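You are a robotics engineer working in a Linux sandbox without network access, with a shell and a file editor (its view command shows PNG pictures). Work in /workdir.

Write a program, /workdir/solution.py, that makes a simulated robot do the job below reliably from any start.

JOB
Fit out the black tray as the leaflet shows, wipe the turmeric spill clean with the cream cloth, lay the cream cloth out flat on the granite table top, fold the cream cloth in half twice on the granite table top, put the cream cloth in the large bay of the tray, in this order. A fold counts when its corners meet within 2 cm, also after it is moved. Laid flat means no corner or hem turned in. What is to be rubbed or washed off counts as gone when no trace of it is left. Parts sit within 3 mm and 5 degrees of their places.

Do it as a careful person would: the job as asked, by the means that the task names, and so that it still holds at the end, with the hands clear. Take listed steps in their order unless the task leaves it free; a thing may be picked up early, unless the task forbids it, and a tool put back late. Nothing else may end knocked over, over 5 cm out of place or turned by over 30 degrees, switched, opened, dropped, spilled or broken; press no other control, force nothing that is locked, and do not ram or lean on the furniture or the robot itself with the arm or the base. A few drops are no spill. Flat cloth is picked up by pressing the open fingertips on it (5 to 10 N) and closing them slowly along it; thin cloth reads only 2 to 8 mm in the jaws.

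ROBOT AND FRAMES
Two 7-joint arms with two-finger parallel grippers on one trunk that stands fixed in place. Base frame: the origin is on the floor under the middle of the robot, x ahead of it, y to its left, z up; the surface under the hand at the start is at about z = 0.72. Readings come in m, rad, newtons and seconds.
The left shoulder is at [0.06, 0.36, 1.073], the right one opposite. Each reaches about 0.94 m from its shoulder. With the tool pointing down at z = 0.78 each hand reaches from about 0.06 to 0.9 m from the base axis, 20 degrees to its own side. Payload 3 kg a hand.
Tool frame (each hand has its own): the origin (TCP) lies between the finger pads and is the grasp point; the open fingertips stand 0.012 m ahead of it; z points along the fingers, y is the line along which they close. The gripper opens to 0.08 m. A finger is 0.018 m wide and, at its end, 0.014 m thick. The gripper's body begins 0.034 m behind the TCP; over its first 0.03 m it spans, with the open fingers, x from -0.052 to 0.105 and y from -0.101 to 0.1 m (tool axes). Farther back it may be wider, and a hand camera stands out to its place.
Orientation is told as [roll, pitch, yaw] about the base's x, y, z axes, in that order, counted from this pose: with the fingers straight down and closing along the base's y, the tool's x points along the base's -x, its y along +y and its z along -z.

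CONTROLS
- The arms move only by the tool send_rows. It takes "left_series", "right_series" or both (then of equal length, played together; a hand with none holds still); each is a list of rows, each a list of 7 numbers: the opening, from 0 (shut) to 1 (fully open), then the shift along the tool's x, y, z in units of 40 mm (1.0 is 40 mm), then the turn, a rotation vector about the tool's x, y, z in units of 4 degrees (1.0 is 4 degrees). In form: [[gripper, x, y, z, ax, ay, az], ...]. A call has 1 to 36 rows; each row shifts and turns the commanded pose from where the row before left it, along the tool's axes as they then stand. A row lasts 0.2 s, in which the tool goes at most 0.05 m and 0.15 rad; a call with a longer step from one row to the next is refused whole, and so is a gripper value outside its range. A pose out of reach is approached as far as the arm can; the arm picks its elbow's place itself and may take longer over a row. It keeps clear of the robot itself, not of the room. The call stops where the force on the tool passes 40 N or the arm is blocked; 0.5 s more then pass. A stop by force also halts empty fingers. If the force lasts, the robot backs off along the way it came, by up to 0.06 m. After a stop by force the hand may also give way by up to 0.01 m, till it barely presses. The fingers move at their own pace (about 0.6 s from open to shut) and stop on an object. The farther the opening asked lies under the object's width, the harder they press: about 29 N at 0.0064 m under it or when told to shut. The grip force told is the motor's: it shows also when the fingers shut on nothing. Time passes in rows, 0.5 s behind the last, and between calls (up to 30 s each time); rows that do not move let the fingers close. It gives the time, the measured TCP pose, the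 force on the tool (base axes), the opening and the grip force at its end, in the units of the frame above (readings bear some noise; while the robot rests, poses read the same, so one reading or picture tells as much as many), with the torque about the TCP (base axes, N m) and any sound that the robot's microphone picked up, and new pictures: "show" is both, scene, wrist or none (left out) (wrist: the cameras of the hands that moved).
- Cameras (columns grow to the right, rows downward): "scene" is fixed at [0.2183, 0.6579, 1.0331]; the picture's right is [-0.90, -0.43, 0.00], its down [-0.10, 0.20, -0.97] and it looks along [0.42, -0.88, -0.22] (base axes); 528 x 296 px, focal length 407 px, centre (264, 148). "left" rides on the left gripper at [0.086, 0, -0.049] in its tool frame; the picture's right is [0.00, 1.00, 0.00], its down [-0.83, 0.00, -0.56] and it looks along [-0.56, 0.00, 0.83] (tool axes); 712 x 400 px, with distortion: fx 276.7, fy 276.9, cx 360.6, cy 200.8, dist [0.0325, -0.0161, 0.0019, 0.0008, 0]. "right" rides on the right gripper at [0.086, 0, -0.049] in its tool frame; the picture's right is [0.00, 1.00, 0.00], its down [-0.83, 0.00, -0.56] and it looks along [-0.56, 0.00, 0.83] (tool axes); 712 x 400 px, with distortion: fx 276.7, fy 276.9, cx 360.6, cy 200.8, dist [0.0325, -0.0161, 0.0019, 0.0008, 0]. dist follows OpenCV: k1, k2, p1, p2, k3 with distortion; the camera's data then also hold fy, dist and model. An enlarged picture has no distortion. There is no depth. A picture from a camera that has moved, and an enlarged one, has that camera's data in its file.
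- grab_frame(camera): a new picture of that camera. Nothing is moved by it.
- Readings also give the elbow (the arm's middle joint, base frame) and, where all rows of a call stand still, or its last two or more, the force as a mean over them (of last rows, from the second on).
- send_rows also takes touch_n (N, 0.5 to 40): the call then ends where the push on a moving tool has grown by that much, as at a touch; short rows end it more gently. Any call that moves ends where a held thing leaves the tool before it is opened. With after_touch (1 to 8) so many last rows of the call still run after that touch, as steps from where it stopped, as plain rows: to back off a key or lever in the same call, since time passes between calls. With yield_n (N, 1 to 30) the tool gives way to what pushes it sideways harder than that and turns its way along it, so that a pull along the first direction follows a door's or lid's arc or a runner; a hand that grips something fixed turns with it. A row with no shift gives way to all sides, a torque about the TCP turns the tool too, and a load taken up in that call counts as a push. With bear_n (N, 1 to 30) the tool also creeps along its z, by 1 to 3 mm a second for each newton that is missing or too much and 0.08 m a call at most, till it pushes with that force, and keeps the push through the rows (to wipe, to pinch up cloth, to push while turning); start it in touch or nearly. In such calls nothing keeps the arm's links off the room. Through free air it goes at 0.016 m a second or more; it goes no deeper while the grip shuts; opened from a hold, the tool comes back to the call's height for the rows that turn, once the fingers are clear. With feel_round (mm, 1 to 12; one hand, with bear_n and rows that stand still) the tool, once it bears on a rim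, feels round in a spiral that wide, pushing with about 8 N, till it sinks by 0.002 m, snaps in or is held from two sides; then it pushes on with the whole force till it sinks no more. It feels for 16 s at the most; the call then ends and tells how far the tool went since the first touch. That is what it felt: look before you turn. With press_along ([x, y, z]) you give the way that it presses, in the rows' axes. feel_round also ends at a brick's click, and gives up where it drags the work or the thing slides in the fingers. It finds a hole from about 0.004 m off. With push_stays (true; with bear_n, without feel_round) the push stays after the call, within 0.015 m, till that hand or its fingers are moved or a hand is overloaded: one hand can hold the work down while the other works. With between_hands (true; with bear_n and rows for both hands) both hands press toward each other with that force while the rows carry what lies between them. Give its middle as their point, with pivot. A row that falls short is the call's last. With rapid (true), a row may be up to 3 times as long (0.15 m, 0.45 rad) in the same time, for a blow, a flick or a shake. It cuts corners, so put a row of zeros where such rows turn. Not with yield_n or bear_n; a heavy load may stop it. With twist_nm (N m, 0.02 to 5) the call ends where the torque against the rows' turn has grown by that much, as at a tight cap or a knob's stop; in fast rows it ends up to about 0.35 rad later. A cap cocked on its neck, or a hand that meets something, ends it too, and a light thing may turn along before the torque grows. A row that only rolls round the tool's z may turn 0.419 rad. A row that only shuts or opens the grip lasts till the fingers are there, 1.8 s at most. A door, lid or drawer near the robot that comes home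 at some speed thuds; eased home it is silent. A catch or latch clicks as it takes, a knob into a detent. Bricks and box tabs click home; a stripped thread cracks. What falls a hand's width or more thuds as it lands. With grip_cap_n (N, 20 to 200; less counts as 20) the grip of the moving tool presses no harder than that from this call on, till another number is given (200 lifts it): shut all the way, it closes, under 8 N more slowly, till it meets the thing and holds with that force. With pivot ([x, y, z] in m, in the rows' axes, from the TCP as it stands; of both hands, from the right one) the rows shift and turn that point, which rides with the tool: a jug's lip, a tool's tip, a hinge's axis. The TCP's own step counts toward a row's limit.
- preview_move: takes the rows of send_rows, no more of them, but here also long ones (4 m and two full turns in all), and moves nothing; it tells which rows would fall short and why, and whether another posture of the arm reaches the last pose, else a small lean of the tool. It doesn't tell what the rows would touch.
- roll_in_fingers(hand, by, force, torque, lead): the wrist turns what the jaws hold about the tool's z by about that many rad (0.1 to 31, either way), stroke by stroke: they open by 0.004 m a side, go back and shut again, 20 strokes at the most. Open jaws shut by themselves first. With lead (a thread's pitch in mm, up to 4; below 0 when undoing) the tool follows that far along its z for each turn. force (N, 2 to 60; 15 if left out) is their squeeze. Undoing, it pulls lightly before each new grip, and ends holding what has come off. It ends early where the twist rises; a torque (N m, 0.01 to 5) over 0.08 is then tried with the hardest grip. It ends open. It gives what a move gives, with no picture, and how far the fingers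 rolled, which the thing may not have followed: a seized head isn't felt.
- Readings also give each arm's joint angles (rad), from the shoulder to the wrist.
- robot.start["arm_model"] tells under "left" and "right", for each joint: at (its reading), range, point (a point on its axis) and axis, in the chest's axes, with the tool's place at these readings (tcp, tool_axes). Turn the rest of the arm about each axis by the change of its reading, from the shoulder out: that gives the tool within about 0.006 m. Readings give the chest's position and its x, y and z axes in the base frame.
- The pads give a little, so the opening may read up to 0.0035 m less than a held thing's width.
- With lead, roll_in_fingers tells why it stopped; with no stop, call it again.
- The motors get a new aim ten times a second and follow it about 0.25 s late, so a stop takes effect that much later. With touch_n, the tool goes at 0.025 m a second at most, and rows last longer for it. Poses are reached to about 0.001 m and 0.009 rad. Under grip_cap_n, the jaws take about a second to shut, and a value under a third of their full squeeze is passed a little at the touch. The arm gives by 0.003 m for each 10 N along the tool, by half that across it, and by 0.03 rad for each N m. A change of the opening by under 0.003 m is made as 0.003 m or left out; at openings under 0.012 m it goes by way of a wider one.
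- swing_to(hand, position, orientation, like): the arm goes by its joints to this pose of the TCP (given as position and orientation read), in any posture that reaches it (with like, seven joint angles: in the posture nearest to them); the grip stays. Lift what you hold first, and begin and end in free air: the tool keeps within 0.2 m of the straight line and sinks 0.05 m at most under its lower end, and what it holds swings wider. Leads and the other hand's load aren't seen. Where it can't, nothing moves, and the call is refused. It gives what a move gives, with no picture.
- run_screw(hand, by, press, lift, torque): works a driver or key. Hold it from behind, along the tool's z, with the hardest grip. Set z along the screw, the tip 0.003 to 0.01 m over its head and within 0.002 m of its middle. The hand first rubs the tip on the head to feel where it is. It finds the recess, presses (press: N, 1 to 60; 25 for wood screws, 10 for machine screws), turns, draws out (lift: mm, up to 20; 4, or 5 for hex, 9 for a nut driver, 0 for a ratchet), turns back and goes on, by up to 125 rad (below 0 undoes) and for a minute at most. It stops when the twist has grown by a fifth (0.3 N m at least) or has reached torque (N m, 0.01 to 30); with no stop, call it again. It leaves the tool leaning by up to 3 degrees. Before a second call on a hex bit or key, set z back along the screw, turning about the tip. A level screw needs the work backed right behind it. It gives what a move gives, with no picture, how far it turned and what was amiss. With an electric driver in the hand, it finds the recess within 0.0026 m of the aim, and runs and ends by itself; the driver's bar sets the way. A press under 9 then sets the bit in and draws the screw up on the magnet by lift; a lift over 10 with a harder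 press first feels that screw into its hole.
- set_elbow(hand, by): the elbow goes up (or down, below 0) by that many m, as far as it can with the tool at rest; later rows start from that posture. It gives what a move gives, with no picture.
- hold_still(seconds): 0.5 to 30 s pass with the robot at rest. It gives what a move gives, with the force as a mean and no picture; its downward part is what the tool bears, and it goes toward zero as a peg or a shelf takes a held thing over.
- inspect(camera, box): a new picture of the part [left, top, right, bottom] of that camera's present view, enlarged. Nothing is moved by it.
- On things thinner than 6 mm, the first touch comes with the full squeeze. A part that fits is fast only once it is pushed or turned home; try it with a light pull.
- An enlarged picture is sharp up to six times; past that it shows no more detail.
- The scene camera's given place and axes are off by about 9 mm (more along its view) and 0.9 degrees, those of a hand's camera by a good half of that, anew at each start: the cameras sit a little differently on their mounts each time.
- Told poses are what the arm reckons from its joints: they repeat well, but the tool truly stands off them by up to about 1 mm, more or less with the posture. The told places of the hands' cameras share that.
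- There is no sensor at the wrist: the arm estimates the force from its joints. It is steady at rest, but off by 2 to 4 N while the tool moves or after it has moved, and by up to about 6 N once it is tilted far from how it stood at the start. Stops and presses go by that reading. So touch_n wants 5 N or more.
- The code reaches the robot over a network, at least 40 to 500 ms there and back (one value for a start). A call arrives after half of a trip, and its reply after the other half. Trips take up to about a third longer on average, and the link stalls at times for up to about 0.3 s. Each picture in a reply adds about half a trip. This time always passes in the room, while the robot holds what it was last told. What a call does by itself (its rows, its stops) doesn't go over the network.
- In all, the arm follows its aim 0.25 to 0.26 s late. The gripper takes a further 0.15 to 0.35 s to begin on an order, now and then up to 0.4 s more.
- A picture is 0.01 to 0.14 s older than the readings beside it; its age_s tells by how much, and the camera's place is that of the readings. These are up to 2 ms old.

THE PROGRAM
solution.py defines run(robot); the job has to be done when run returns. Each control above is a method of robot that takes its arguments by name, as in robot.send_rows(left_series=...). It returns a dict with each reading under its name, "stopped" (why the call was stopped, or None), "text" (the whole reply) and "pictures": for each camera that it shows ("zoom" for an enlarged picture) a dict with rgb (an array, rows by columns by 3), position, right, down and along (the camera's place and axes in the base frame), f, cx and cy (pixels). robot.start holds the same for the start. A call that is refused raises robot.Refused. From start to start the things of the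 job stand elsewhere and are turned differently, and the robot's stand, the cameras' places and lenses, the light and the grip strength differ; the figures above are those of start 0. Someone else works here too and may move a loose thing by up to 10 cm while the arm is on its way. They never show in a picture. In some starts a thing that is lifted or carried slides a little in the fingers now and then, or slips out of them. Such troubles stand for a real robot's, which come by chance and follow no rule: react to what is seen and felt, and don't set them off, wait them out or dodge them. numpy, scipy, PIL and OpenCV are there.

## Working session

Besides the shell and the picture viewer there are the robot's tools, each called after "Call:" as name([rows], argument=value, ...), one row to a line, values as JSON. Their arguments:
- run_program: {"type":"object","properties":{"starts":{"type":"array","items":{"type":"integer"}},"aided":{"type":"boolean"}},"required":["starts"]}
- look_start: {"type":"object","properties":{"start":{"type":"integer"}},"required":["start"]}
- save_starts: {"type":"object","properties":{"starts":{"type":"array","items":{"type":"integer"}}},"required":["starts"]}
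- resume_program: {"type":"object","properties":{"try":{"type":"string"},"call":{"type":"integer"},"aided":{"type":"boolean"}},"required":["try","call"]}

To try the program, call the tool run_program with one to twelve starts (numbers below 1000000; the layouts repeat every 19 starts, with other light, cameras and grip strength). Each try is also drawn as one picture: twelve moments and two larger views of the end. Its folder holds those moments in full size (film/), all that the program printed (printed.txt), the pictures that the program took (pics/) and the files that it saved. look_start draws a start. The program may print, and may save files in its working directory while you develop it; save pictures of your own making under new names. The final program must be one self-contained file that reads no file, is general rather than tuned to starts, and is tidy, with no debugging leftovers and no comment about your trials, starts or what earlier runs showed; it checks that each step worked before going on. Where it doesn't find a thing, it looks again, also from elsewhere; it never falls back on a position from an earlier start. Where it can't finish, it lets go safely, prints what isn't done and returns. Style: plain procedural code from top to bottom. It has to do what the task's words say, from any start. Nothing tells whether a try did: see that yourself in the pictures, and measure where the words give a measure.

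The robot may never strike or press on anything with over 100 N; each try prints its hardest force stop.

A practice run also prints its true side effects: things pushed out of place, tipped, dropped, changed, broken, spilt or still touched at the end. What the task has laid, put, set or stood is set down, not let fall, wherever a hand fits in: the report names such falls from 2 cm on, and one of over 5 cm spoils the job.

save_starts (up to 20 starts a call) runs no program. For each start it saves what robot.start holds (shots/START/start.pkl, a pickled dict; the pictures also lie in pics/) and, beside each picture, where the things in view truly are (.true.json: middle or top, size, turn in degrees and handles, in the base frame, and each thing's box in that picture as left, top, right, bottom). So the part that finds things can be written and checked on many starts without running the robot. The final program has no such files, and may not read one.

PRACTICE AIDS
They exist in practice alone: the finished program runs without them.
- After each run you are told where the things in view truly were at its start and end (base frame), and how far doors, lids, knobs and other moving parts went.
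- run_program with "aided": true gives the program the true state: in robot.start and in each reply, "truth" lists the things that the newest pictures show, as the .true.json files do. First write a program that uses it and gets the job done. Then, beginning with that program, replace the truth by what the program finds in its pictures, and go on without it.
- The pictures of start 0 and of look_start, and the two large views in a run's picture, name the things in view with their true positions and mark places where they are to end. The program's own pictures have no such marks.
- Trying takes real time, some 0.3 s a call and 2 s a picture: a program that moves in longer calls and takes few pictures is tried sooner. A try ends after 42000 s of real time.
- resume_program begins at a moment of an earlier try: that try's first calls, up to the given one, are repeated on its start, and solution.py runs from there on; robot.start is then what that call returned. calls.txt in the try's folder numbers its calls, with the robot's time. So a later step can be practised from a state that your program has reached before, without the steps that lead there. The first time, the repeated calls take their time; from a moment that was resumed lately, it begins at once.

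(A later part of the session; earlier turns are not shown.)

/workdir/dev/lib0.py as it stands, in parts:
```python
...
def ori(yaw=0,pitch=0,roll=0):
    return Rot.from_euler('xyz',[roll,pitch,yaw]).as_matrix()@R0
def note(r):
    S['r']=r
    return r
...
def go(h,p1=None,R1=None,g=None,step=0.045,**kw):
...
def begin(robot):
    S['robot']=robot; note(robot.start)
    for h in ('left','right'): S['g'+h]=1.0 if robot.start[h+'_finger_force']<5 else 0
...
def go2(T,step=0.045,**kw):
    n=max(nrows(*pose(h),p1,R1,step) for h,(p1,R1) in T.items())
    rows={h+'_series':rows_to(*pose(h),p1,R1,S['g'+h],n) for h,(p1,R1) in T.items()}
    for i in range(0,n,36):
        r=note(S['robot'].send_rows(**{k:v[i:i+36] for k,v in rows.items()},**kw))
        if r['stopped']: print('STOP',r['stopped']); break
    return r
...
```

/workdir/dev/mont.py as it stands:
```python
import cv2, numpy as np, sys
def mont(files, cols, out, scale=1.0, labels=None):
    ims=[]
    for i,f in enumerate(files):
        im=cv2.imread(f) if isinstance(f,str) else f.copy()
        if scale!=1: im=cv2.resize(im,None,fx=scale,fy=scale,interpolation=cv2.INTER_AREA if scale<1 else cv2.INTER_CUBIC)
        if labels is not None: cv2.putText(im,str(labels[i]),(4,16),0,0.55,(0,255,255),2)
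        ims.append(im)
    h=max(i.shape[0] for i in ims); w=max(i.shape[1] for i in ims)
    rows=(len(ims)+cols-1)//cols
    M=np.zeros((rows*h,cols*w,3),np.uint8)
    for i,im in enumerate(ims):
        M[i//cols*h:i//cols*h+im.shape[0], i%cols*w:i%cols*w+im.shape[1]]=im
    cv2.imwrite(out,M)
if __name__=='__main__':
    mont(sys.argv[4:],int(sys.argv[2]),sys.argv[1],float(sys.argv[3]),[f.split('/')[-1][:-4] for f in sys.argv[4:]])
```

```bash
cd /workdir && head -12 runs/003_start0/printed.txt | cut -c1-130; cat > dev/cal.py <<'E'
import numpy as np, cv2, pickle, sys, time
from scipy.spatial.transform import Rotation as Rot
from scipy.optimize import least_squares
sys.path.insert(0,'dev')
from mont import mont
Z=0.72
def cam(pic,c=np.zeros(10)):
    A=np.array([pic['right'],pic['down'],pic['along']]).T
    K=np.array([[pic['f']*(1+c[6]),0,pic['cx']+c[7]*1000],[0,pic.get('fy',pic['f'])*(1+c[6]),pic['cy']+c[8]*1000],[0,0,1]])
    return dict(rgb=pic['rgb'],p=np.array(pic['position'])+A@c[:3],R=A@Rot.from_rotvec(c[3:6]).as_matrix(),K=K,d=np.array(pic.get('dist',np.zeros(5)),float))
def proj(v,P):
    q=(np.asarray(P)-v['p'])@v['R']
    z=np.maximum(q[...,2],1e-6); x=q[...,0]/z; y=q[...,1]/z
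    r=np.minimum(x*x+y*y,3.0); k1,k2,p1,p2,_=v['d']; s=1+k1*r+k2*r*r
    xd=x*s+2*p1*x*y+p2*(r+2*x*x); yd=y*s+p1*(r+2*y*y)+2*p2*x*y
    K=v['K']; return np.stack([xd*K[0,0]+K[0,2],yd*K[1,1]+K[1,2]],-1)
def back(v,px,z):
    n=cv2.undistortPoints(np.asarray(px,float).reshape(-1,1,2),v['K'],v['d']).reshape(-1,2)
    d=np.c_[n,np.ones(len(n))]@v['R'].T
    return v['p']+d*((z-v['p'][2])/d[:,2])[:,None]
def ortho(v,x0,x1,y0,y1,res,z=Z):
    X,Y=np.meshgrid(np.arange(x1,x0,-res),np.arange(y1,y0,-res),indexing='ij')
    m=proj(v,np.stack([X,Y,np.full_like(X,z)],-1)).astype(np.float32)
    h,w=v['rgb'].shape[:2]
    return cv2.remap(v['rgb'],m[...,0],m[...,1],cv2.INTER_LINEAR),(m[...,0]>1)&(m[...,0]<w-2)&(m[...,1]>1)&(m[...,1]<h-2),m
def matches(va,vb,box):
    res=0.001
    O=[]
    for v in (va,vb):
        im,ok,m=ortho(v,*box,res)
        g=cv2.cvtColor(im,cv2.COLOR_RGB2GRAY).astype(np.float32)
        O.append((cv2.GaussianBlur(g,(0,0),1)-cv2.GaussianBlur(g,(0,0),5),ok,g))
    out=[];h=18;s=22
    H,W=O[0][0].shape
    for i in range(h+s,H-h-s,24):
        for j in range(h+s,W-h-s,24):
            if not(O[0][1][i-h:i+h+1,j-h:j+h+1].all() and O[1][1][i-h:i+h+1,j-h:j+h+1].all()): continue
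            t=O[0][0][i-h:i+h+1,j-h:j+h+1]
            if t.std()>7: continue
            c=cv2.matchTemplate(O[1][0][i-h-s:i+h+s+1,j-h-s:j+h+s+1],t,cv2.TM_CCOEFF_NORMED)
            _,mx,_,(u,w)=cv2.minMaxLoc(c)
            if mx<0.55 or min(u,w)==0 or max(u,w)==2*s: continue
            du=0.5*(c[w,u-1]-c[w,u+1])/(c[w,u-1]-2*mx+c[w,u+1]); dw=0.5*(c[w-1,u]-c[w+1,u])/(c[w-1,u]-2*mx+c[w+1,u])
            a=[box[1]-i*res,box[3]-j*res,Z]; b=[box[1]-(i+w+dw-s)*res,box[3]-(j+u+du-s)*res,Z]
            out.append(np.r_[proj(va,a),proj(vb,b)])
    return np.array(out).reshape(-1,4)
if __name__=='__main__':
  for run in sys.argv[1:]:
    for h in 'rl':
        pics=[list(pickle.load(open(f'runs/{run}/{h}{i}.pkl','rb'))[0]['pictures'].values())[0] for i in range(4)]
        y=0.25 if h=='l' else -0.25
        box=(0.2,0.8,y-0.3,y+0.3)
        t=time.time()
        M={(a,b):matches(cam(pics[a]),cam(pics[b]),box) for a in range(4) for b in range(a)}
        print(run,h,{k:len(m) for k,m in M.items()},round(time.time()-t,2))
        for prior in ([.006]*3+[.01]*3+[1e-5,1e-5,1e-5,1e-5],[.006]*3+[.01]*3+[1e-5,1e-5,1e-5,.01],[.006]*3+[.01]*3+[.02,.005,.005,.01]):
            def f(c):
                V=[cam(p,c) for p in pics]
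                return np.concatenate([(back(V[a],m[:,:2],Z+c[9])-back(V[b],m[:,2:],Z+c[9]))[:,:2].ravel()*2000 for (a,b),m in M.items() if len(m)]+[c/np.array(prior)])
            s=least_squares(f,np.zeros(10),loss='soft_l1',x_scale=prior)
            s=least_squares(f,s.x,loss='cauchy',x_scale=prior)
            print('   ',np.round(s.x*1000,1),'med mm',np.round(np.median(abs(s.fun))/2,2),'inl',np.round(np.mean(abs(s.fun)<2),2))
        if h=='r': mont([ortho(cam(p,s.x),*box,0.0015)[0][...,::-1] for p in pics],4,'view/a.png')
E
python3 dev/cal.py 003_start0 003_start3 003_start8 003_start14
```

```text
 0.0 right [0.4561, -0.2696, 1.021] [0.0, 0.0, 0.0] F [0.0, 0.0, 0.0] w 0.08 0.0 None wall -0.0
 1.4 right [0.5495, -0.2801, 1.0002] [-0.005, 0.449, 0.002] F [2.1, 1.6, -1.4] w 0.08 0.0 None wall 2.4
 1.4 left [0.5493, 0.2802, 1.0008] [-0.005, 0.447, -0.003] F [0.0, 0.6, 0.6] w 0.08 0.1 None wall 2.4
zero 2.1 right [0.5501, -0.2795, 0.9998] [-0.005, 0.447, 0.0] F [-0.2, 0.8, -0.4] w 0.08 0.0 None wall 3.7
 2.1 left [0.5503, 0.28, 0.9997] [-0.002, 0.45, -0.003] F [0.2, 0.3, 0.6] w 0.08 0.1 None wall 3.7
zero 2.9 right [0.5501, -0.2796, 0.9999] [-0.005, 0.447, 0.0] F [-0.1, 0.8, -0.3] w 0.08 0.1 None wall 5.4
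 2.9 left [0.5503, 0.28, 0.9996] [-0.002, 0.45, -0.003] F [0.1, 0.4, 0.4] w 0.08 0.2 None wall 5.4
hold 4.0 right [0.5501, -0.2796, 0.9999] [-0.005, 0.447, 0.0] F [-0.1, 0.9, -0.3] w 0.08 0.0 None wall 7.3
 4.0 left [0.5503, 0.28, 0.9996] [-0.002, 0.45, -0.003] F [0.1, 0.4, 0.3] w 0.08 0.0 None wall 7.3
pics 4.0 right [0.5501, -0.2796, 0.9999] [-0.005, 0.447, 0.0] F [-0.1, 0.9, -0.3] w 0.08 0.0 None wall 9.6
 5.5 right [0.4499, -0.2496, 0.8613] [0.007, 0.005, -0.002] F [0.7, 1.8, 1.5] w 0.08 0.1 None wall 12.5
 5.5 left [0.45, 0.25, 0.8606] [0.005, 0.0, 0.003] F [-0.3, 1.2, 0.8] w 0.08 0.0 None wall 12.5
003_start0 r {(1, 0): 180, (2, 0): 164, (2, 1): 158, (3, 0): 94, (3, 1): 85, (3, 2): 99} 0.87
    [ -6.9   3.6 -10.8  -3.6  -1.3  -2.1   0.   -0.6  -0.    0.5] med mm 0.11 inl 0.94
    [ -6.9   3.7 -10.8  -3.6  -1.2  -2.2   0.   -0.6  -0.    0.5] med mm 0.11 inl 0.94
    [ -6.9   3.6 -10.8  -3.4  -1.3  -2.1   0.2  -0.6  -0.1   0.4] med mm 0.11 inl 0.94
003_start0 l {(1, 0): 141, (2, 0): 73, (2, 1): 50, (3, 0): 66, (3, 1): 44, (3, 2): 80} 0.59
    [-1.   2.5  4.5  6.4  6.4 -2.2 -0.  -0.   0.  -0. ] med mm 0.14 inl 0.96
    [-1.1  1.7  5.6  5.4  6.8 -3.3  0.  -0.  -0.  -0.9] med mm 0.12 inl 0.96
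    [-1.1  1.8  5.4  5.3  5.8 -2.2  0.4 -0.3 -0.  -0.8] med mm 0.11 inl 0.96
003_start3 r {(1, 0): 169, (2, 0): 148, (2, 1): 118, (3, 0): 120, (3, 1): 87, (3, 2): 106} 0.76
    [ 4.2 -1.7 -1.7  8.6 -3.1 -3.   0.  -0.   0.   0. ] med mm 0.14 inl 0.95
    [ 4.2 -1.4 -2.1  8.9 -2.8 -3.5  0.   0.   0.   0.3] med mm 0.15 inl 0.95
    [ 4.  -2.  -1.6  5.4 -2.1 -4.8  5.5 -0.1  1.1 -0.4] med mm 0.14 inl 0.95
003_start3 l {(1, 0): 158, (2, 0): 105, (2, 1): 88, (3, 0): 92, (3, 1): 68, (3, 2): 103} 0.73
    [-3.3 -1.1 13.  -0.2 12.9  3.   0.   0.   0.  -1.3] med mm 0.14 inl 0.94
    [-3.3 -1.1 13.  -0.2 12.9  3.   0.   0.   0.  -1.3] med mm 0.14 inl 0.94
    [-3.  -1.9 13.5 -3.8 12.3  4.2  5.9  0.3  1.  -2.2] med mm 0.12 inl 0.95
003_start8 r {(1, 0): 166, (2, 0): 166, (2, 1): 135, (3, 0): 111, (3, 1): 73, (3, 2): 116} 0.86
    [-0.4 -0.9  6.7  2.1 -3.5 14.9  0.   0.  -0.   1. ] med mm 0.2 inl 0.85
    [-0.4 -0.9  6.6  2.1 -3.5 14.9  0.   0.  -0.   1.1] med mm 0.2 inl 0.85
    [-0.5 -1.8  6.9  0.7 -1.4 11.9  6.2  0.3 -0.   0.1] med mm 0.22 inl 0.87
003_start8 l {(1, 0): 149, (2, 0): 102, (2, 1): 92, (3, 0): 84, (3, 1): 73, (3, 2): 105} 0.78
    [ 1.5  2.4 -6.2 -1.   5.9 -4.6  0.   0.   0.   0. ] med mm 0.19 inl 0.93
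    [ 1.5  2.4 -6.3 -0.9  5.8 -4.5 -0.   0.   0.   0.1] med mm 0.19 inl 0.93
    [ 1.5  2.7 -6.3 -0.4  6.6 -5.4 -1.6  0.1 -0.1  0.3] med mm 0.18 inl 0.92
003_start14 r {(1, 0): 166, (2, 0): 137, (2, 1): 109, (3, 0): 109, (3, 1): 85, (3, 2): 117} 0.79
    [-6.8 -2.8  4.7  7.2 -9.7 -0.1 -0.  -0.   0.   1.3] med mm 0.23 inl 0.85
    [-6.8 -2.8  4.6  7.2 -9.7 -0.1 -0.  -0.   0.   1.4] med mm 0.23 inl 0.85
    [-7.  -2.9  5.1  3.  -8.9 -1.6  4.3 -0.2  1.5  0.9] med mm 0.21 inl 0.85
003_start14 l {(1, 0): 156, (2, 0): 137, (2, 1): 113, (3, 0): 104, (3, 1): 83, (3, 2): 122} 0.78
    [ 0.2  0.1  2.3 -2.8  4.6  8.7  0.  -0.8 -0.  -1.4] med mm 0.13 inl 0.96
    [ 0.2  0.1  2.3 -2.8  4.6  8.7  0.  -0.7 -0.  -1.4] med mm 0.13 inl 0.96
    [ 0.1 -0.1  2.2  0.1  5.5  7.3 -1.5 -0.7 -1.2 -1.4] med mm 0.12 inl 0.96
```

```bash
cd /workdir && cat > dev/wrap.py <<'E'


# ---- development wrapper ----
import pickle as _pk, time as _tm, traceback as _tb
_LOGF=[]
def log(*a):
    if not _LOGF: _LOGF.append(open('log.txt','w'))
    with np.printoptions(precision=4,suppress=True,linewidth=200):
        print(*a,file=_LOGF[0],flush=True)
class _Spy:
    def __init__(s,robot):
        s._r=robot; s.start=robot.start; s.Refused=robot.Refused; s._f=open('calls.pkl','wb'); s.n=0; s.T={}; s.t0=_tm.time()
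        s._keep('start',{},robot.start)
    def _keep(s,name,kw,r):
        d={k:v for k,v in r.items() if k!='pictures'}
        d['pictures']={c:{k:v for k,v in p.items() if k!='rgb'} for c,p in (r.get('pictures') or {}).items()}
        _pk.dump((name,kw,d),s._f); s._f.flush()
        for x in r.get('truth') or []: s.T[x['name']]=x
        if 'time' in r and name!='start':
            hs=[h for h in ('left','right') if h+'_series' in kw or kw.get('hand')==h]
            log('  #%d'%s.n,r['time'],name[:5],{k:v for k,v in kw.items() if 'series' not in k and k not in('position','orientation','like')} or '',*['%s %s %s F%s w%s'%(h[0].upper(),r[h+'_position'],r[h+'_orientation'],r[h+'_contact_force'],r[h+'_grip_width']) for h in hs],r['stopped'] or '',*[l for l in r['text'].split('\n') if not l.startswith(('time','left_','right_','chest','stopped')) and 'joints allow' not in l])
        elif name!='start': log('  #%d'%s.n,name,kw.get('camera',''))
    def __getattr__(s,name):
        f=getattr(s._r,name)
        def g(**kw):
            r=f(**kw); s.n+=1; s._keep(name,kw,r); return r
        return g
_run=run
def run(robot):
    spy=_Spy(robot)
    try: _run(spy)
    except Exception:
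        log(_tb.format_exc()); raise
    finally: log('wall',_tm.time()-spy.t0)
E
cat > dev/e3.py <<'E'
def run(robot):
    begin(robot)
    for i,(x,y,z,yaw,pitch) in enumerate([(0.48,0.22,1.05,0,0),(0.45,0.25,0.88,2.8,0),(0.45,0.25,0.88,1.4,0),(0.55,0.25,1.0,0,0.45)]):
        go2({'right':([x,-y,z],ori(yaw,pitch)),'left':([x,y,z],ori(-yaw,pitch))})
        note(robot.send_rows(right_series=[[1,0,0,0,0,0,0]],left_series=[[1,0,0,0,0,0,0]],show='wrist'))
    T=robot.T
    go2({'right':([0.55,-0.1,1.0],ori(0,-0.3)),'left':([0.45,0.5,1.0],ori())})
    robot.grab_frame(camera='right')
    for n in ('yellow rack','white soap tub','green scourer'):
        c=T[n]['centre']; yaw=(np.radians(T[n]['yaw'])+0.9)%np.pi-0.9 if 'tub' not in n else 0.5
        go('right',[c[0],c[1],T[n]['foot_top_z'][1]+0.08],ori(yaw))
        note(robot.send_rows(right_series=[[1,0,0,0,0,0,0]],show='wrist'))
    c=T['black tray']['centre']
    for dx,dy,z,yaw in ((0.116,0.0,0.83,0),(0.116,0.03,0.82,np.pi/2)):
        go('right',[c[0]+dx,c[1]+dy,z],ori(yaw))
        note(robot.send_rows(right_series=[[1,0,0,0,0,0,0]],show='wrist'))
    log(T)
E
cat dev/lib0.py dev/e3.py dev/wrap.py > solution.py
```

```text
(no output)
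```

Call:
run_program(starts=[19,21,25,28,29,32,34,37], aided=true)

```text
start 19: the program ran to its end; ended at 37 s after 20 calls; force stops 0; side effects: none; picture: runs/004_start19/film.png
truly, at the start (base frame, m): yellow rack middle [0.742, -0.272, 0.734], turned -100.0 degrees; white soap tub middle [0.706, -0.069, 0.742], turned -57.0 degrees; green scourer middle [0.601, -0.287, 0.73], turned 88.0 degrees; cream cloth middle [0.582, 0.195, 0.725], its own corners [[0.594, 0.227, 0.725], [0.382, 0.143, 0.724], [0.515, 0.233, 0.722], [0.785, 0.244, 0.721]], 57% lying open; turmeric spill middle [0.59, -0.15, 0.72], turned -90.0 degrees; granite table top top [0.65, -0.15, 0.72], turned -90.0 degrees; large bay of the tray top [0.602, -0.485, 0.724], turned -90.0 degrees; black tray middle [0.645, -0.485, 0.733], turned -90.0 degrees
truly, at the end (base frame, m): yellow rack middle [0.742, -0.272, 0.734], turned -100.0 degrees; white soap tub middle [0.706, -0.069, 0.742], turned -57.0 degrees; green scourer middle [0.601, -0.287, 0.73], turned 88.0 degrees; cream cloth middle [0.582, 0.195, 0.725], its own corners [[0.594, 0.227, 0.725], [0.382, 0.143, 0.724], [0.515, 0.233, 0.722], [0.785, 0.244, 0.721]], 57% lying open; turmeric spill middle [0.59, -0.15, 0.72], turned -90.0 degrees; granite table top top [0.65, -0.15, 0.72], turned -90.0 degrees; large bay of the tray top [0.602, -0.485, 0.724], turned -90.0 degrees; black tray middle [0.645, -0.485, 0.733], turned -90.0 degrees; leaflet middle [0.934, -0.135, 0.853], turned -96.0 degrees

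start 21: the program ran to its end; ended at 43 s after 20 calls; force stops 0; side effects: none; picture: runs/004_start21/film.png
truly, at the start (base frame, m): yellow rack middle [0.761, 0.063, 0.734], turned 108.0 degrees; white soap tub middle [0.686, 0.175, 0.742], turned -104.0 degrees; green scourer middle [0.632, -0.002, 0.73], turned -79.0 degrees; cream cloth middle [0.642, 0.349, 0.725], its own corners [[0.645, 0.381, 0.724], [0.47, 0.236, 0.724], [0.566, 0.363, 0.722], [0.818, 0.461, 0.721]], 57% lying open; turmeric spill middle [0.59, 0.05, 0.72], turned -90.0 degrees; granite table top top [0.65, 0.05, 0.72], turned -90.0 degrees; large bay of the tray top [0.602, -0.285, 0.724], turned -90.0 degrees; black tray middle [0.645, -0.285, 0.733], turned -90.0 degrees; leaflet middle [0.955, 0.001, 0.853], turned -92.0 degrees
truly, at the end (base frame, m): yellow rack middle [0.761, 0.063, 0.734], turned 108.0 degrees; white soap tub middle [0.686, 0.175, 0.742], turned -104.0 degrees; green scourer middle [0.632, -0.002, 0.73], turned -79.0 degrees; cream cloth middle [0.642, 0.349, 0.725], its own corners [[0.645, 0.381, 0.724], [0.47, 0.236, 0.724], [0.566, 0.363, 0.722], [0.818, 0.461, 0.721]], 57% lying open; turmeric spill middle [0.59, 0.05, 0.72], turned -90.0 degrees; granite table top top [0.65, 0.05, 0.72], turned -90.0 degrees; large bay of the tray top [0.602, -0.285, 0.724], turned -90.0 degrees; black tray middle [0.645, -0.285, 0.733], turned -90.0 degrees; leaflet middle [0.955, 0.001, 0.853], turned -92.0 degrees

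start 25: the program ran to its end; ended at 37 s after 20 calls; force stops 0; side effects: none; picture: runs/004_start25/film.png
truly, at the start (base frame, m): yellow rack middle [0.657, -0.221, 0.734], turned 53.0 degrees; white soap tub middle [0.827, -0.237, 0.742], turned -45.0 degrees; green scourer middle [0.822, -0.022, 0.73], turned 19.0 degrees; cream cloth middle [0.68, 0.24, 0.725], its own corners [[0.683, 0.274, 0.725], [0.503, 0.134, 0.724], [0.606, 0.258, 0.722], [0.862, 0.343, 0.721]], 57% lying open; turmeric spill middle [0.64, -0.1, 0.72], turned -90.0 degrees; granite table top top [0.7, -0.1, 0.72], turned -90.0 degrees; large bay of the tray top [0.653, -0.435, 0.724], turned -90.0 degrees; black tray middle [0.695, -0.435, 0.733], turned -90.0 degrees
truly, at the end (base frame, m): yellow rack middle [0.657, -0.221, 0.734], turned 53.0 degrees; white soap tub middle [0.827, -0.237, 0.742], turned -45.0 degrees; green scourer middle [0.822, -0.022, 0.73], turned 19.0 degrees; cream cloth middle [0.68, 0.24, 0.725], its own corners [[0.683, 0.274, 0.725], [0.503, 0.134, 0.724], [0.606, 0.258, 0.722], [0.862, 0.343, 0.721]], 57% lying open; turmeric spill middle [0.64, -0.1, 0.72], turned -90.0 degrees; granite table top top [0.7, -0.1, 0.72], turned -90.0 degrees; large bay of the tray top [0.653, -0.435, 0.724], turned -90.0 degrees; black tray middle [0.695, -0.435, 0.733], turned -90.0 degrees; leaflet middle [1.016, -0.109, 0.853], turned -92.0 degrees

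start 28: the program ran to its end; ended at 35 s after 20 calls; force stops 0; side effects: none; picture: runs/004_start28/film.png
truly, at the start (base frame, m): yellow rack middle [0.764, -0.051, 0.734], turned -150.0 degrees; white soap tub middle [0.719, 0.069, 0.742], turned -18.0 degrees; green scourer middle [0.646, -0.054, 0.73], turned 107.0 degrees; cream cloth middle [0.594, 0.333, 0.725], its own corners [[0.589, 0.366, 0.725], [0.445, 0.19, 0.724], [0.517, 0.333, 0.722], [0.747, 0.475, 0.721]], 57% lying open; turmeric spill middle [0.59, 0.0, 0.72], turned -90.0 degrees; granite table top top [0.65, 0.0, 0.72], turned -90.0 degrees; large bay of the tray top [0.603, -0.335, 0.724], turned -90.0 degrees; black tray middle [0.645, -0.335, 0.733], turned -90.0 degrees
truly, at the end (base frame, m): yellow rack middle [0.764, -0.051, 0.734], turned -150.0 degrees; white soap tub middle [0.719, 0.069, 0.742], turned -18.0 degrees; green scourer middle [0.646, -0.054, 0.73], turned 107.0 degrees; cream cloth middle [0.594, 0.333, 0.725], its own corners [[0.589, 0.366, 0.725], [0.445, 0.19, 0.724], [0.517, 0.333, 0.722], [0.747, 0.475, 0.721]], 57% lying open; turmeric spill middle [0.59, 0.0, 0.72], turned -90.0 degrees; granite table top top [0.65, 0.0, 0.72], turned -90.0 degrees; large bay of the tray top [0.603, -0.335, 0.724], turned -90.0 degrees; black tray middle [0.645, -0.335, 0.733], turned -90.0 degrees; leaflet middle [0.952, 0.002, 0.853], turned -91.0 degrees

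start 29: the program ran to its end; ended at 34 s after 20 calls; force stops 0; side effects: none; picture: runs/004_start29/film.png
truly, at the start (base frame, m): yellow rack middle [0.644, -0.092, 0.734], turned 133.0 degrees; white soap tub middle [0.616, 0.062, 0.742], turned -44.0 degrees; green scourer middle [0.769, 0.146, 0.73], turned 97.0 degrees; cream cloth middle [0.653, 0.419, 0.725], its own corners [[0.667, 0.45, 0.725], [0.451, 0.378, 0.724], [0.588, 0.46, 0.722], [0.858, 0.458, 0.721]], 57% lying open; turmeric spill middle [0.64, 0.05, 0.72], turned -90.0 degrees; granite table top top [0.7, 0.05, 0.72], turned -90.0 degrees; large bay of the tray top [0.652, -0.285, 0.724], turned -90.0 degrees; black tray middle [0.695, -0.285, 0.733], turned -90.0 degrees
truly, at the end (base frame, m): yellow rack middle [0.644, -0.092, 0.734], turned 133.0 degrees; white soap tub middle [0.616, 0.062, 0.742], turned -44.0 degrees; green scourer middle [0.769, 0.146, 0.73], turned 97.0 degrees; cream cloth middle [0.653, 0.419, 0.725], its own corners [[0.667, 0.45, 0.725], [0.451, 0.378, 0.724], [0.588, 0.46, 0.722], [0.858, 0.458, 0.721]], 57% lying open; turmeric spill middle [0.64, 0.05, 0.72], turned -90.0 degrees; granite table top top [0.7, 0.05, 0.72], turned -90.0 degrees; large bay of the tray top [0.652, -0.285, 0.724], turned -90.0 degrees; black tray middle [0.695, -0.285, 0.733], turned -90.0 degrees; leaflet middle [0.997, 0.018, 0.853], turned -86.0 degrees

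start 32: the program ran to its end; ended at 43 s after 20 calls; force stops 0; side effects: none; picture: runs/004_start32/film.png
truly, at the start (base frame, m): yellow rack middle [0.587, 0.029, 0.734], turned -69.0 degrees; white soap tub middle [0.837, 0.151, 0.742], turned -99.0 degrees; green scourer middle [0.741, -0.135, 0.73], turned -85.0 degrees; cream cloth middle [0.656, 0.339, 0.725], its own corners [[0.664, 0.372, 0.725], [0.464, 0.264, 0.724], [0.585, 0.369, 0.722], [0.852, 0.411, 0.721]], 57% lying open; turmeric spill middle [0.64, 0.0, 0.72], turned -90.0 degrees; granite table top top [0.7, 0.0, 0.72], turned -90.0 degrees; large bay of the tray top [0.652, -0.335, 0.724], turned -90.0 degrees; black tray middle [0.695, -0.335, 0.733], turned -90.0 degrees
truly, at the end (base frame, m): yellow rack middle [0.587, 0.029, 0.734], turned -69.0 degrees; white soap tub middle [0.837, 0.151, 0.742], turned -99.0 degrees; green scourer middle [0.741, -0.135, 0.73], turned -85.0 degrees; cream cloth middle [0.656, 0.339, 0.725], its own corners [[0.664, 0.372, 0.725], [0.464, 0.264, 0.724], [0.585, 0.369, 0.722], [0.852, 0.411, 0.721]], 57% lying open; turmeric spill middle [0.64, 0.0, 0.72], turned -90.0 degrees; granite table top top [0.7, 0.0, 0.72], turned -90.0 degrees; large bay of the tray top [0.652, -0.335, 0.724], turned -90.0 degrees; black tray middle [0.695, -0.335, 0.733], turned -90.0 degrees; leaflet middle [1.008, 0.0, 0.853], turned -88.0 degrees

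start 34: the program ran to its end; ended at 47 s after 20 calls; force stops 0; side effects: none; picture: runs/004_start34/film.png
truly, at the start (base frame, m): yellow rack middle [0.791, -0.035, 0.734], turned 85.0 degrees; white soap tub middle [0.738, 0.125, 0.742], turned -113.0 degrees; green scourer middle [0.633, -0.111, 0.73], turned 153.0 degrees; cream cloth middle [0.634, 0.313, 0.725], its own corners [[0.633, 0.348, 0.725], [0.47, 0.189, 0.724], [0.558, 0.323, 0.722], [0.803, 0.436, 0.721]], 57% lying open; turmeric spill middle [0.59, -0.05, 0.72], turned -90.0 degrees; granite table top top [0.65, -0.05, 0.72], turned -90.0 degrees; large bay of the tray top [0.602, -0.385, 0.724], turned -90.0 degrees; black tray middle [0.645, -0.385, 0.733], turned -90.0 degrees
truly, at the end (base frame, m): yellow rack middle [0.791, -0.035, 0.734], turned 85.0 degrees; white soap tub middle [0.738, 0.125, 0.742], turned -113.0 degrees; green scourer middle [0.633, -0.111, 0.73], turned 153.0 degrees; cream cloth middle [0.634, 0.313, 0.725], its own corners [[0.633, 0.348, 0.725], [0.47, 0.189, 0.724], [0.558, 0.323, 0.722], [0.803, 0.436, 0.721]], 57% lying open; turmeric spill middle [0.59, -0.05, 0.72], turned -90.0 degrees; granite table top top [0.65, -0.05, 0.72], turned -90.0 degrees; large bay of the tray top [0.602, -0.385, 0.724], turned -90.0 degrees; black tray middle [0.645, -0.385, 0.733], turned -90.0 degrees; leaflet middle [0.949, 0.029, 0.853], turned -87.0 degrees

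start 37: the program ran to its end; ended at 41 s after 20 calls; force stops 0; side effects: none; picture: runs/004_start37/film.png
truly, at the start (base frame, m): yellow rack middle [0.69, -0.14, 0.734], turned -123.0 degrees; white soap tub middle [0.747, 0.043, 0.742], turned -96.0 degrees; green scourer middle [0.813, -0.139, 0.73], turned -1.0 degrees; cream cloth middle [0.659, 0.281, 0.725], its own corners [[0.667, 0.314, 0.725], [0.468, 0.203, 0.724], [0.588, 0.31, 0.722], [0.854, 0.356, 0.721]], 57% lying open; turmeric spill middle [0.64, -0.05, 0.72], turned -90.0 degrees; granite table top top [0.7, -0.05, 0.72], turned -90.0 degrees; large bay of the tray top [0.652, -0.385, 0.724], turned -90.0 degrees; black tray middle [0.695, -0.385, 0.733], turned -90.0 degrees
truly, at the end (base frame, m): yellow rack middle [0.69, -0.14, 0.734], turned -123.0 degrees; white soap tub middle [0.747, 0.043, 0.742], turned -96.0 degrees; green scourer middle [0.813, -0.139, 0.73], turned -1.0 degrees; cream cloth middle [0.659, 0.281, 0.725], its own corners [[0.667, 0.314, 0.725], [0.468, 0.203, 0.724], [0.588, 0.31, 0.722], [0.854, 0.356, 0.721]], 57% lying open; turmeric spill middle [0.64, -0.05, 0.72], turned -90.0 degrees; granite table top top [0.7, -0.05, 0.72], turned -90.0 degrees; large bay of the tray top [0.652, -0.385, 0.724], turned -90.0 degrees; black tray middle [0.695, -0.385, 0.733], turned -90.0 degrees; leaflet middle [0.982, -0.038, 0.853], turned -87.0 degrees
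```

```bash
cd /workdir; ls runs runs/004_start19/pics; cat runs/004_start19/log.txt | cut -c1-220
```

```text
runs:
002_start0
003_start0
003_start14
003_start3
003_start8
004_start19
004_start21
004_start25
004_start28
004_start29
004_start32
004_start34
004_start37

runs/004_start19/pics:
000_left.json
000_left.png
000_right.json
000_right.png
000_scene.json
000_scene.png
002_left.json
002_left.png
002_right.json
002_right.png
005_left.json
005_left.png
005_right.json
005_right.png
007_left.json
007_left.png
007_right.json
007_right.png
010_left.json
010_left.png
010_right.json
010_right.png
012_right.json
012_right.png
015_right.json
015_right.png
017_right.json
017_right.png
020_right.json
020_right.png
022_right.json
022_right.png
025_right.json
025_right.png
  #1 2.4 send_  L [0.4803, 0.2193, 1.05] [0.0, 0.0, 0.0] F[-0.5, 1.0, -0.3] w0.0802 R [0.4802, -0.2211, 1.0498] [-0.002, -0.002, 0.002] F[-0.9, 1.4, -1.1] w0.0802 
  #2 4.0 send_ {'show': 'wrist'} L [0.4799, 0.2204, 1.0499] [0.0, 0.0, 0.0] F[-0.4, 0.5, -0.2] w0.0802 R [0.4801, -0.2199, 1.0497] [-0.002, -0.002, 0.002] F[-1.0, 1.0, -1.0] w0.0802 
  #3 8.8 send_  L [0.4504, 0.2495, 0.8796] [-0.002, -0.004, -2.801] F[0.7, 0.4, 1.5] w0.0802 R [0.4507, -0.2494, 0.8795] [0.004, -0.001, 2.806] F[-1.7, -0.1, 1.3] w0.0802 
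  #4 9.6 send_ {'show': 'wrist'} L [0.4503, 0.2496, 0.8797] [-0.002, -0.003, -2.798] F[0.6, 0.4, 1.4] w0.0802 R [0.4507, -0.2495, 0.8798] [0.002, -0.002, 2.801] F[-1.7, 0.6, 0.3] w0.0802 
  #5 12.6 send_  L [0.4498, 0.2499, 0.8803] [0.005, -0.002, -1.4] F[0.6, 0.5, -0.3] w0.0802 R [0.4496, -0.2501, 0.88] [0.002, -0.002, 1.394] F[-0.8, 0.2, -0.6] w0.0802 
  #6 13.4 send_ {'show': 'wrist'} L [0.4498, 0.2499, 0.8803] [0.005, -0.002, -1.403] F[0.7, 0.6, -0.3] w0.0802 R [0.4496, -0.2502, 0.8799] [0.001, -0.002, 1.398] F[-0.7, 0.2, -0.6] w0.0802 
  #7 16.4 send_  L [0.5502, 0.2504, 1.0001] [0.0, 0.448, 0.006] F[0.2, 0.9, -1.5] w0.0802 R [0.5491, -0.25, 1.0007] [0.004, 0.452, -0.003] F[-0.8, 1.4, 0.2] w0.0802 
  #8 17.2 send_ {'show': 'wrist'} L [0.5501, 0.2505, 0.9998] [0.0, 0.447, 0.0] F[0.3, 1.1, -1.2] w0.0802 R [0.5493, -0.2498, 1.0004] [0.003, 0.452, 0.002] F[-0.6, 1.3, 0.2] w0.0802 
  #9 19.1 send_  L [0.4499, 0.4993, 0.9998] [-0.002, 0.005, 0.0] F[2.1, 0.0, -0.4] w0.0802 R [0.5496, -0.1004, 0.9997] [-0.003, -0.306, -0.002] F[-2.1, -1.1, -0.1] w0.0802 
  #10 grab_frame right
  #11 22.2 send_  R [0.7424, -0.2715, 0.8264] [0.009, -0.005, 1.398] F[-1.6, 1.6, 0.1] w0.0802 
  #12 23.0 send_ {'show': 'wrist'} R [0.7424, -0.271, 0.8268] [0.005, -0.005, 1.394] F[-1.9, 0.9, -0.5] w0.0802 
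  #13 25.1 send_  R [0.7058, -0.0698, 0.8435] [-0.005, -0.002, 0.497] F[-1.5, -0.9, -2.3] w0.0802 
  #14 25.9 send_ {'show': 'wrist'} R [0.7056, -0.0693, 0.8437] [-0.003, -0.002, 0.502] F[-0.9, -0.1, -1.8] w0.0802 
  #15 28.3 send_  R [0.6014, -0.2861, 0.8204] [-0.003, 0.002, 1.539] F[0.2, 0.3, -0.4] w0.0802 
  #16 29.1 send_ {'show': 'wrist'} R [0.6012, -0.2862, 0.8201] [-0.002, 0.004, 1.534] F[0.8, 0.2, -0.1] w0.0802 
  #17 32.0 send_  R [0.7618, -0.4851, 0.8288] [0.005, 0.007, 0.002] F[-0.9, 0.8, 0.9] w0.0802 
  #18 32.9 send_ {'show': 'wrist'} R [0.7615, -0.485, 0.8286] [0.003, 0.005, 0.007] F[-2.2, 1.3, 0.2] w0.0802 
  #19 36.1 send_  R [0.7606, -0.4549, 0.8205] [-0.003, 0.002, 1.569] F[-1.8, 0.2, -0.2] w0.0802 
  #20 36.9 send_ {'show': 'wrist'} R [0.761, -0.455, 0.8201] [-0.005, 0.002, 1.567] F[-1.5, 1.2, -0.7] w0.0802 
{'yellow rack': {'name': 'yellow rack', 'centre': [0.742, -0.272, 0.734], 'size': [0.11, 0.052, 0.028], 'yaw': -100.0, 'tilt': 0, 'foot_top_z': [0.72, 0.748]}, 'white soap tub': {'name': 'white soap tub', 'centre': [0.70
wall 67.57229852676392
```

```bash
cd /workdir && cat > dev/load.py <<'E'
import pickle,glob,cv2,os,re,numpy as np
def load(run,rgb=True):
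    d=run if os.path.isdir(run) else 'runs/'+run
    C=[]
    with open(d+'/calls.pkl','rb') as f:
        while True:
            try: C.append(pickle.load(f))
            except EOFError: break
    for cam in ('left','right','scene','zoom'):
        fs=sorted(glob.glob(f'{d}/pics/*_{cam}.png'),key=lambda f:int(os.path.basename(f).split('_')[0]))
        ps=[c[2]['pictures'][cam] for c in C if cam in c[2]['pictures']]
        if len(fs)!=len(ps): fs=fs[len(fs)-len(ps):] if len(fs)>len(ps) else [None]*(len(ps)-len(fs))+fs
        for f,p in zip(fs,ps):
            p['file']=f
            if rgb and f: p['rgb']=cv2.imread(f)[...,::-1].copy()
    return C
def truths(C):
    T={}
    for c in C:
        for x in c[2].get('truth') or []: T[x['name']]=x
    return T
E
python3 -c "
import sys,cv2,glob; sys.path.insert(0,'dev')
from mont import mont
from load import load
R=sorted(glob.glob('runs/004*'))
ims=[];L=[]
for r in [R[i] for i in (0,1,4,6)]:
    C=load(r)
    for k in (2,12,14,16,18,20): ims.append(C[k][2]['pictures']['right']['rgb'][::-1,::-1,::-1]); L.append(r[-2:])
mont(ims,3,'view/a.png',0.55,L)
"
```

```text
(no output)
```

View /workdir/view/a.png

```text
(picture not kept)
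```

```bash
cd /workdir; for s in 21 29 32 34; do grep -E "#(11|13|15) " runs/004_start$s/log.txt | cut -c1-420; done; python3 -c "
import sys; sys.path.insert(0,'dev')
from load import load
C=load('004_start21',False); print(C[13][2]['text'])"
```

```text
  #11 25.6 send_  R [0.7537, 0.0567, 0.8348] [-0.01, -0.011, 1.814] F[-1.5, -0.5, -2.0] w0.0801  right hand out of reach, approached as far as the arm can: row 14 (row 14: the arm is stretched; short by 0.012 m and 0.07 rad)
  #13 28.6 send_  R [0.7283, 0.0963, 0.8383] [-0.01, -0.011, 1.353] F[-1.9, -1.1, -2.0] w0.0801  right hand out of reach, approached as far as the arm can: row 4 (row 4: the arm is stretched; short by 0.007 m and 0.07 rad)
  #15 32.1 send_  R [0.6317, -0.0016, 0.8201] [-0.004, 0.0, 1.767] F[-0.1, -0.6, -1.6] w0.0801 
  #11 19.2 send_  R [0.6438, -0.0918, 0.8279] [-0.003, 0.0, -0.822] F[-1.6, 0.0, 0.2] w0.0799 
  #13 22.7 send_  R [0.6157, 0.0621, 0.8441] [0.0, 0.003, 0.501] F[-1.2, -0.7, 0.0] w0.0799 
  #15 25.6 send_  R [0.712, 0.1146, 0.8291] [0.002, -0.004, 1.253] F[-1.2, -0.8, 1.3] w0.0799  right hand out of reach, approached as far as the arm can: row 6 (row 6: the arm is stretched; short by 0.007 m and 0.035 rad)
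  #11 25.5 send_  R [0.5857, 0.0308, 0.8281] [-0.002, -0.002, 1.937] F[-1.2, -1.0, -1.4] w0.0802 
  #13 28.9 send_  R [0.7237, 0.0971, 0.837] [0.002, 0.002, 1.143] F[-0.3, -1.2, -1.3] w0.0802  right hand out of reach, approached as far as the arm can: row 7 (row 7: the arm is stretched; short by 0.024 m and 0.122 rad)
  #15 32.9 send_  R [0.7417, -0.1332, 0.82] [-0.002, 0.005, 1.658] F[-0.2, -2.3, 0.0] w0.0802 
  #11 27.2 send_  R [0.7904, -0.0352, 0.8271] [0.005, 0.003, 1.485] F[-0.1, 1.2, 0.2] w0.0799 
  #13 31.5 send_  R [0.7685, 0.0247, 0.8342] [0.0, 0.002, 1.113] F[0.0, -1.4, 1.7] w0.0799  right hand out of reach, approached as far as the arm can: row 4 (row 4: the arm is stretched; short by 0.021 m and 0.122 rad)
  #15 36.6 send_  R [0.6337, -0.1115, 0.8196] [0.007, -0.002, -0.468] F[1.5, 0.0, -0.7] w0.0799 
time: 28.6
left_position: [0.4501, 0.4989, 0.9996]
left_orientation: [-0.002, 0.002, 0.002]
left_contact_force: [0.2, -0.2, 1.0]
left_wrist_torque: [0.06, -0.06, 0.02]
left_grip_width: 0.0801
left_finger_force: 0.1
left_joint angles: [0.009, -0.323, -0.353, 2.595, -0.145, 0.857, -0.23]
left_elbow: [0.0329, 0.389, 1.397]
right_position: [0.7283, 0.0963, 0.8383]
right_orientation: [-0.01, -0.011, 1.353]
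right_contact_force: [-1.9, -1.1, -2.0]
right_wrist_torque: [0.08, -0.17, 0.08]
right_grip_width: 0.0801
right_finger_force: 0.0
right_joint angles: [0.578, 1.401, 0.094, 0.386, -0.096, 1.342, -0.738]
right_elbow: [0.3281, -0.1759, 1.0449]
right hand out of reach, approached as far as the arm can: row 4 (row 4: the arm is stretched; short by 0.007 m and 0.07 rad)
right joints allow a turn about the tool's z of: [2.793, -2.967]
chest position: [-0.0001, -0.0, 1.0728]
chest axes: [[1.0, 0.0, 0.0], [0.0, 1.0, 0.0], [0.0, 0.0, 1.0]]
```

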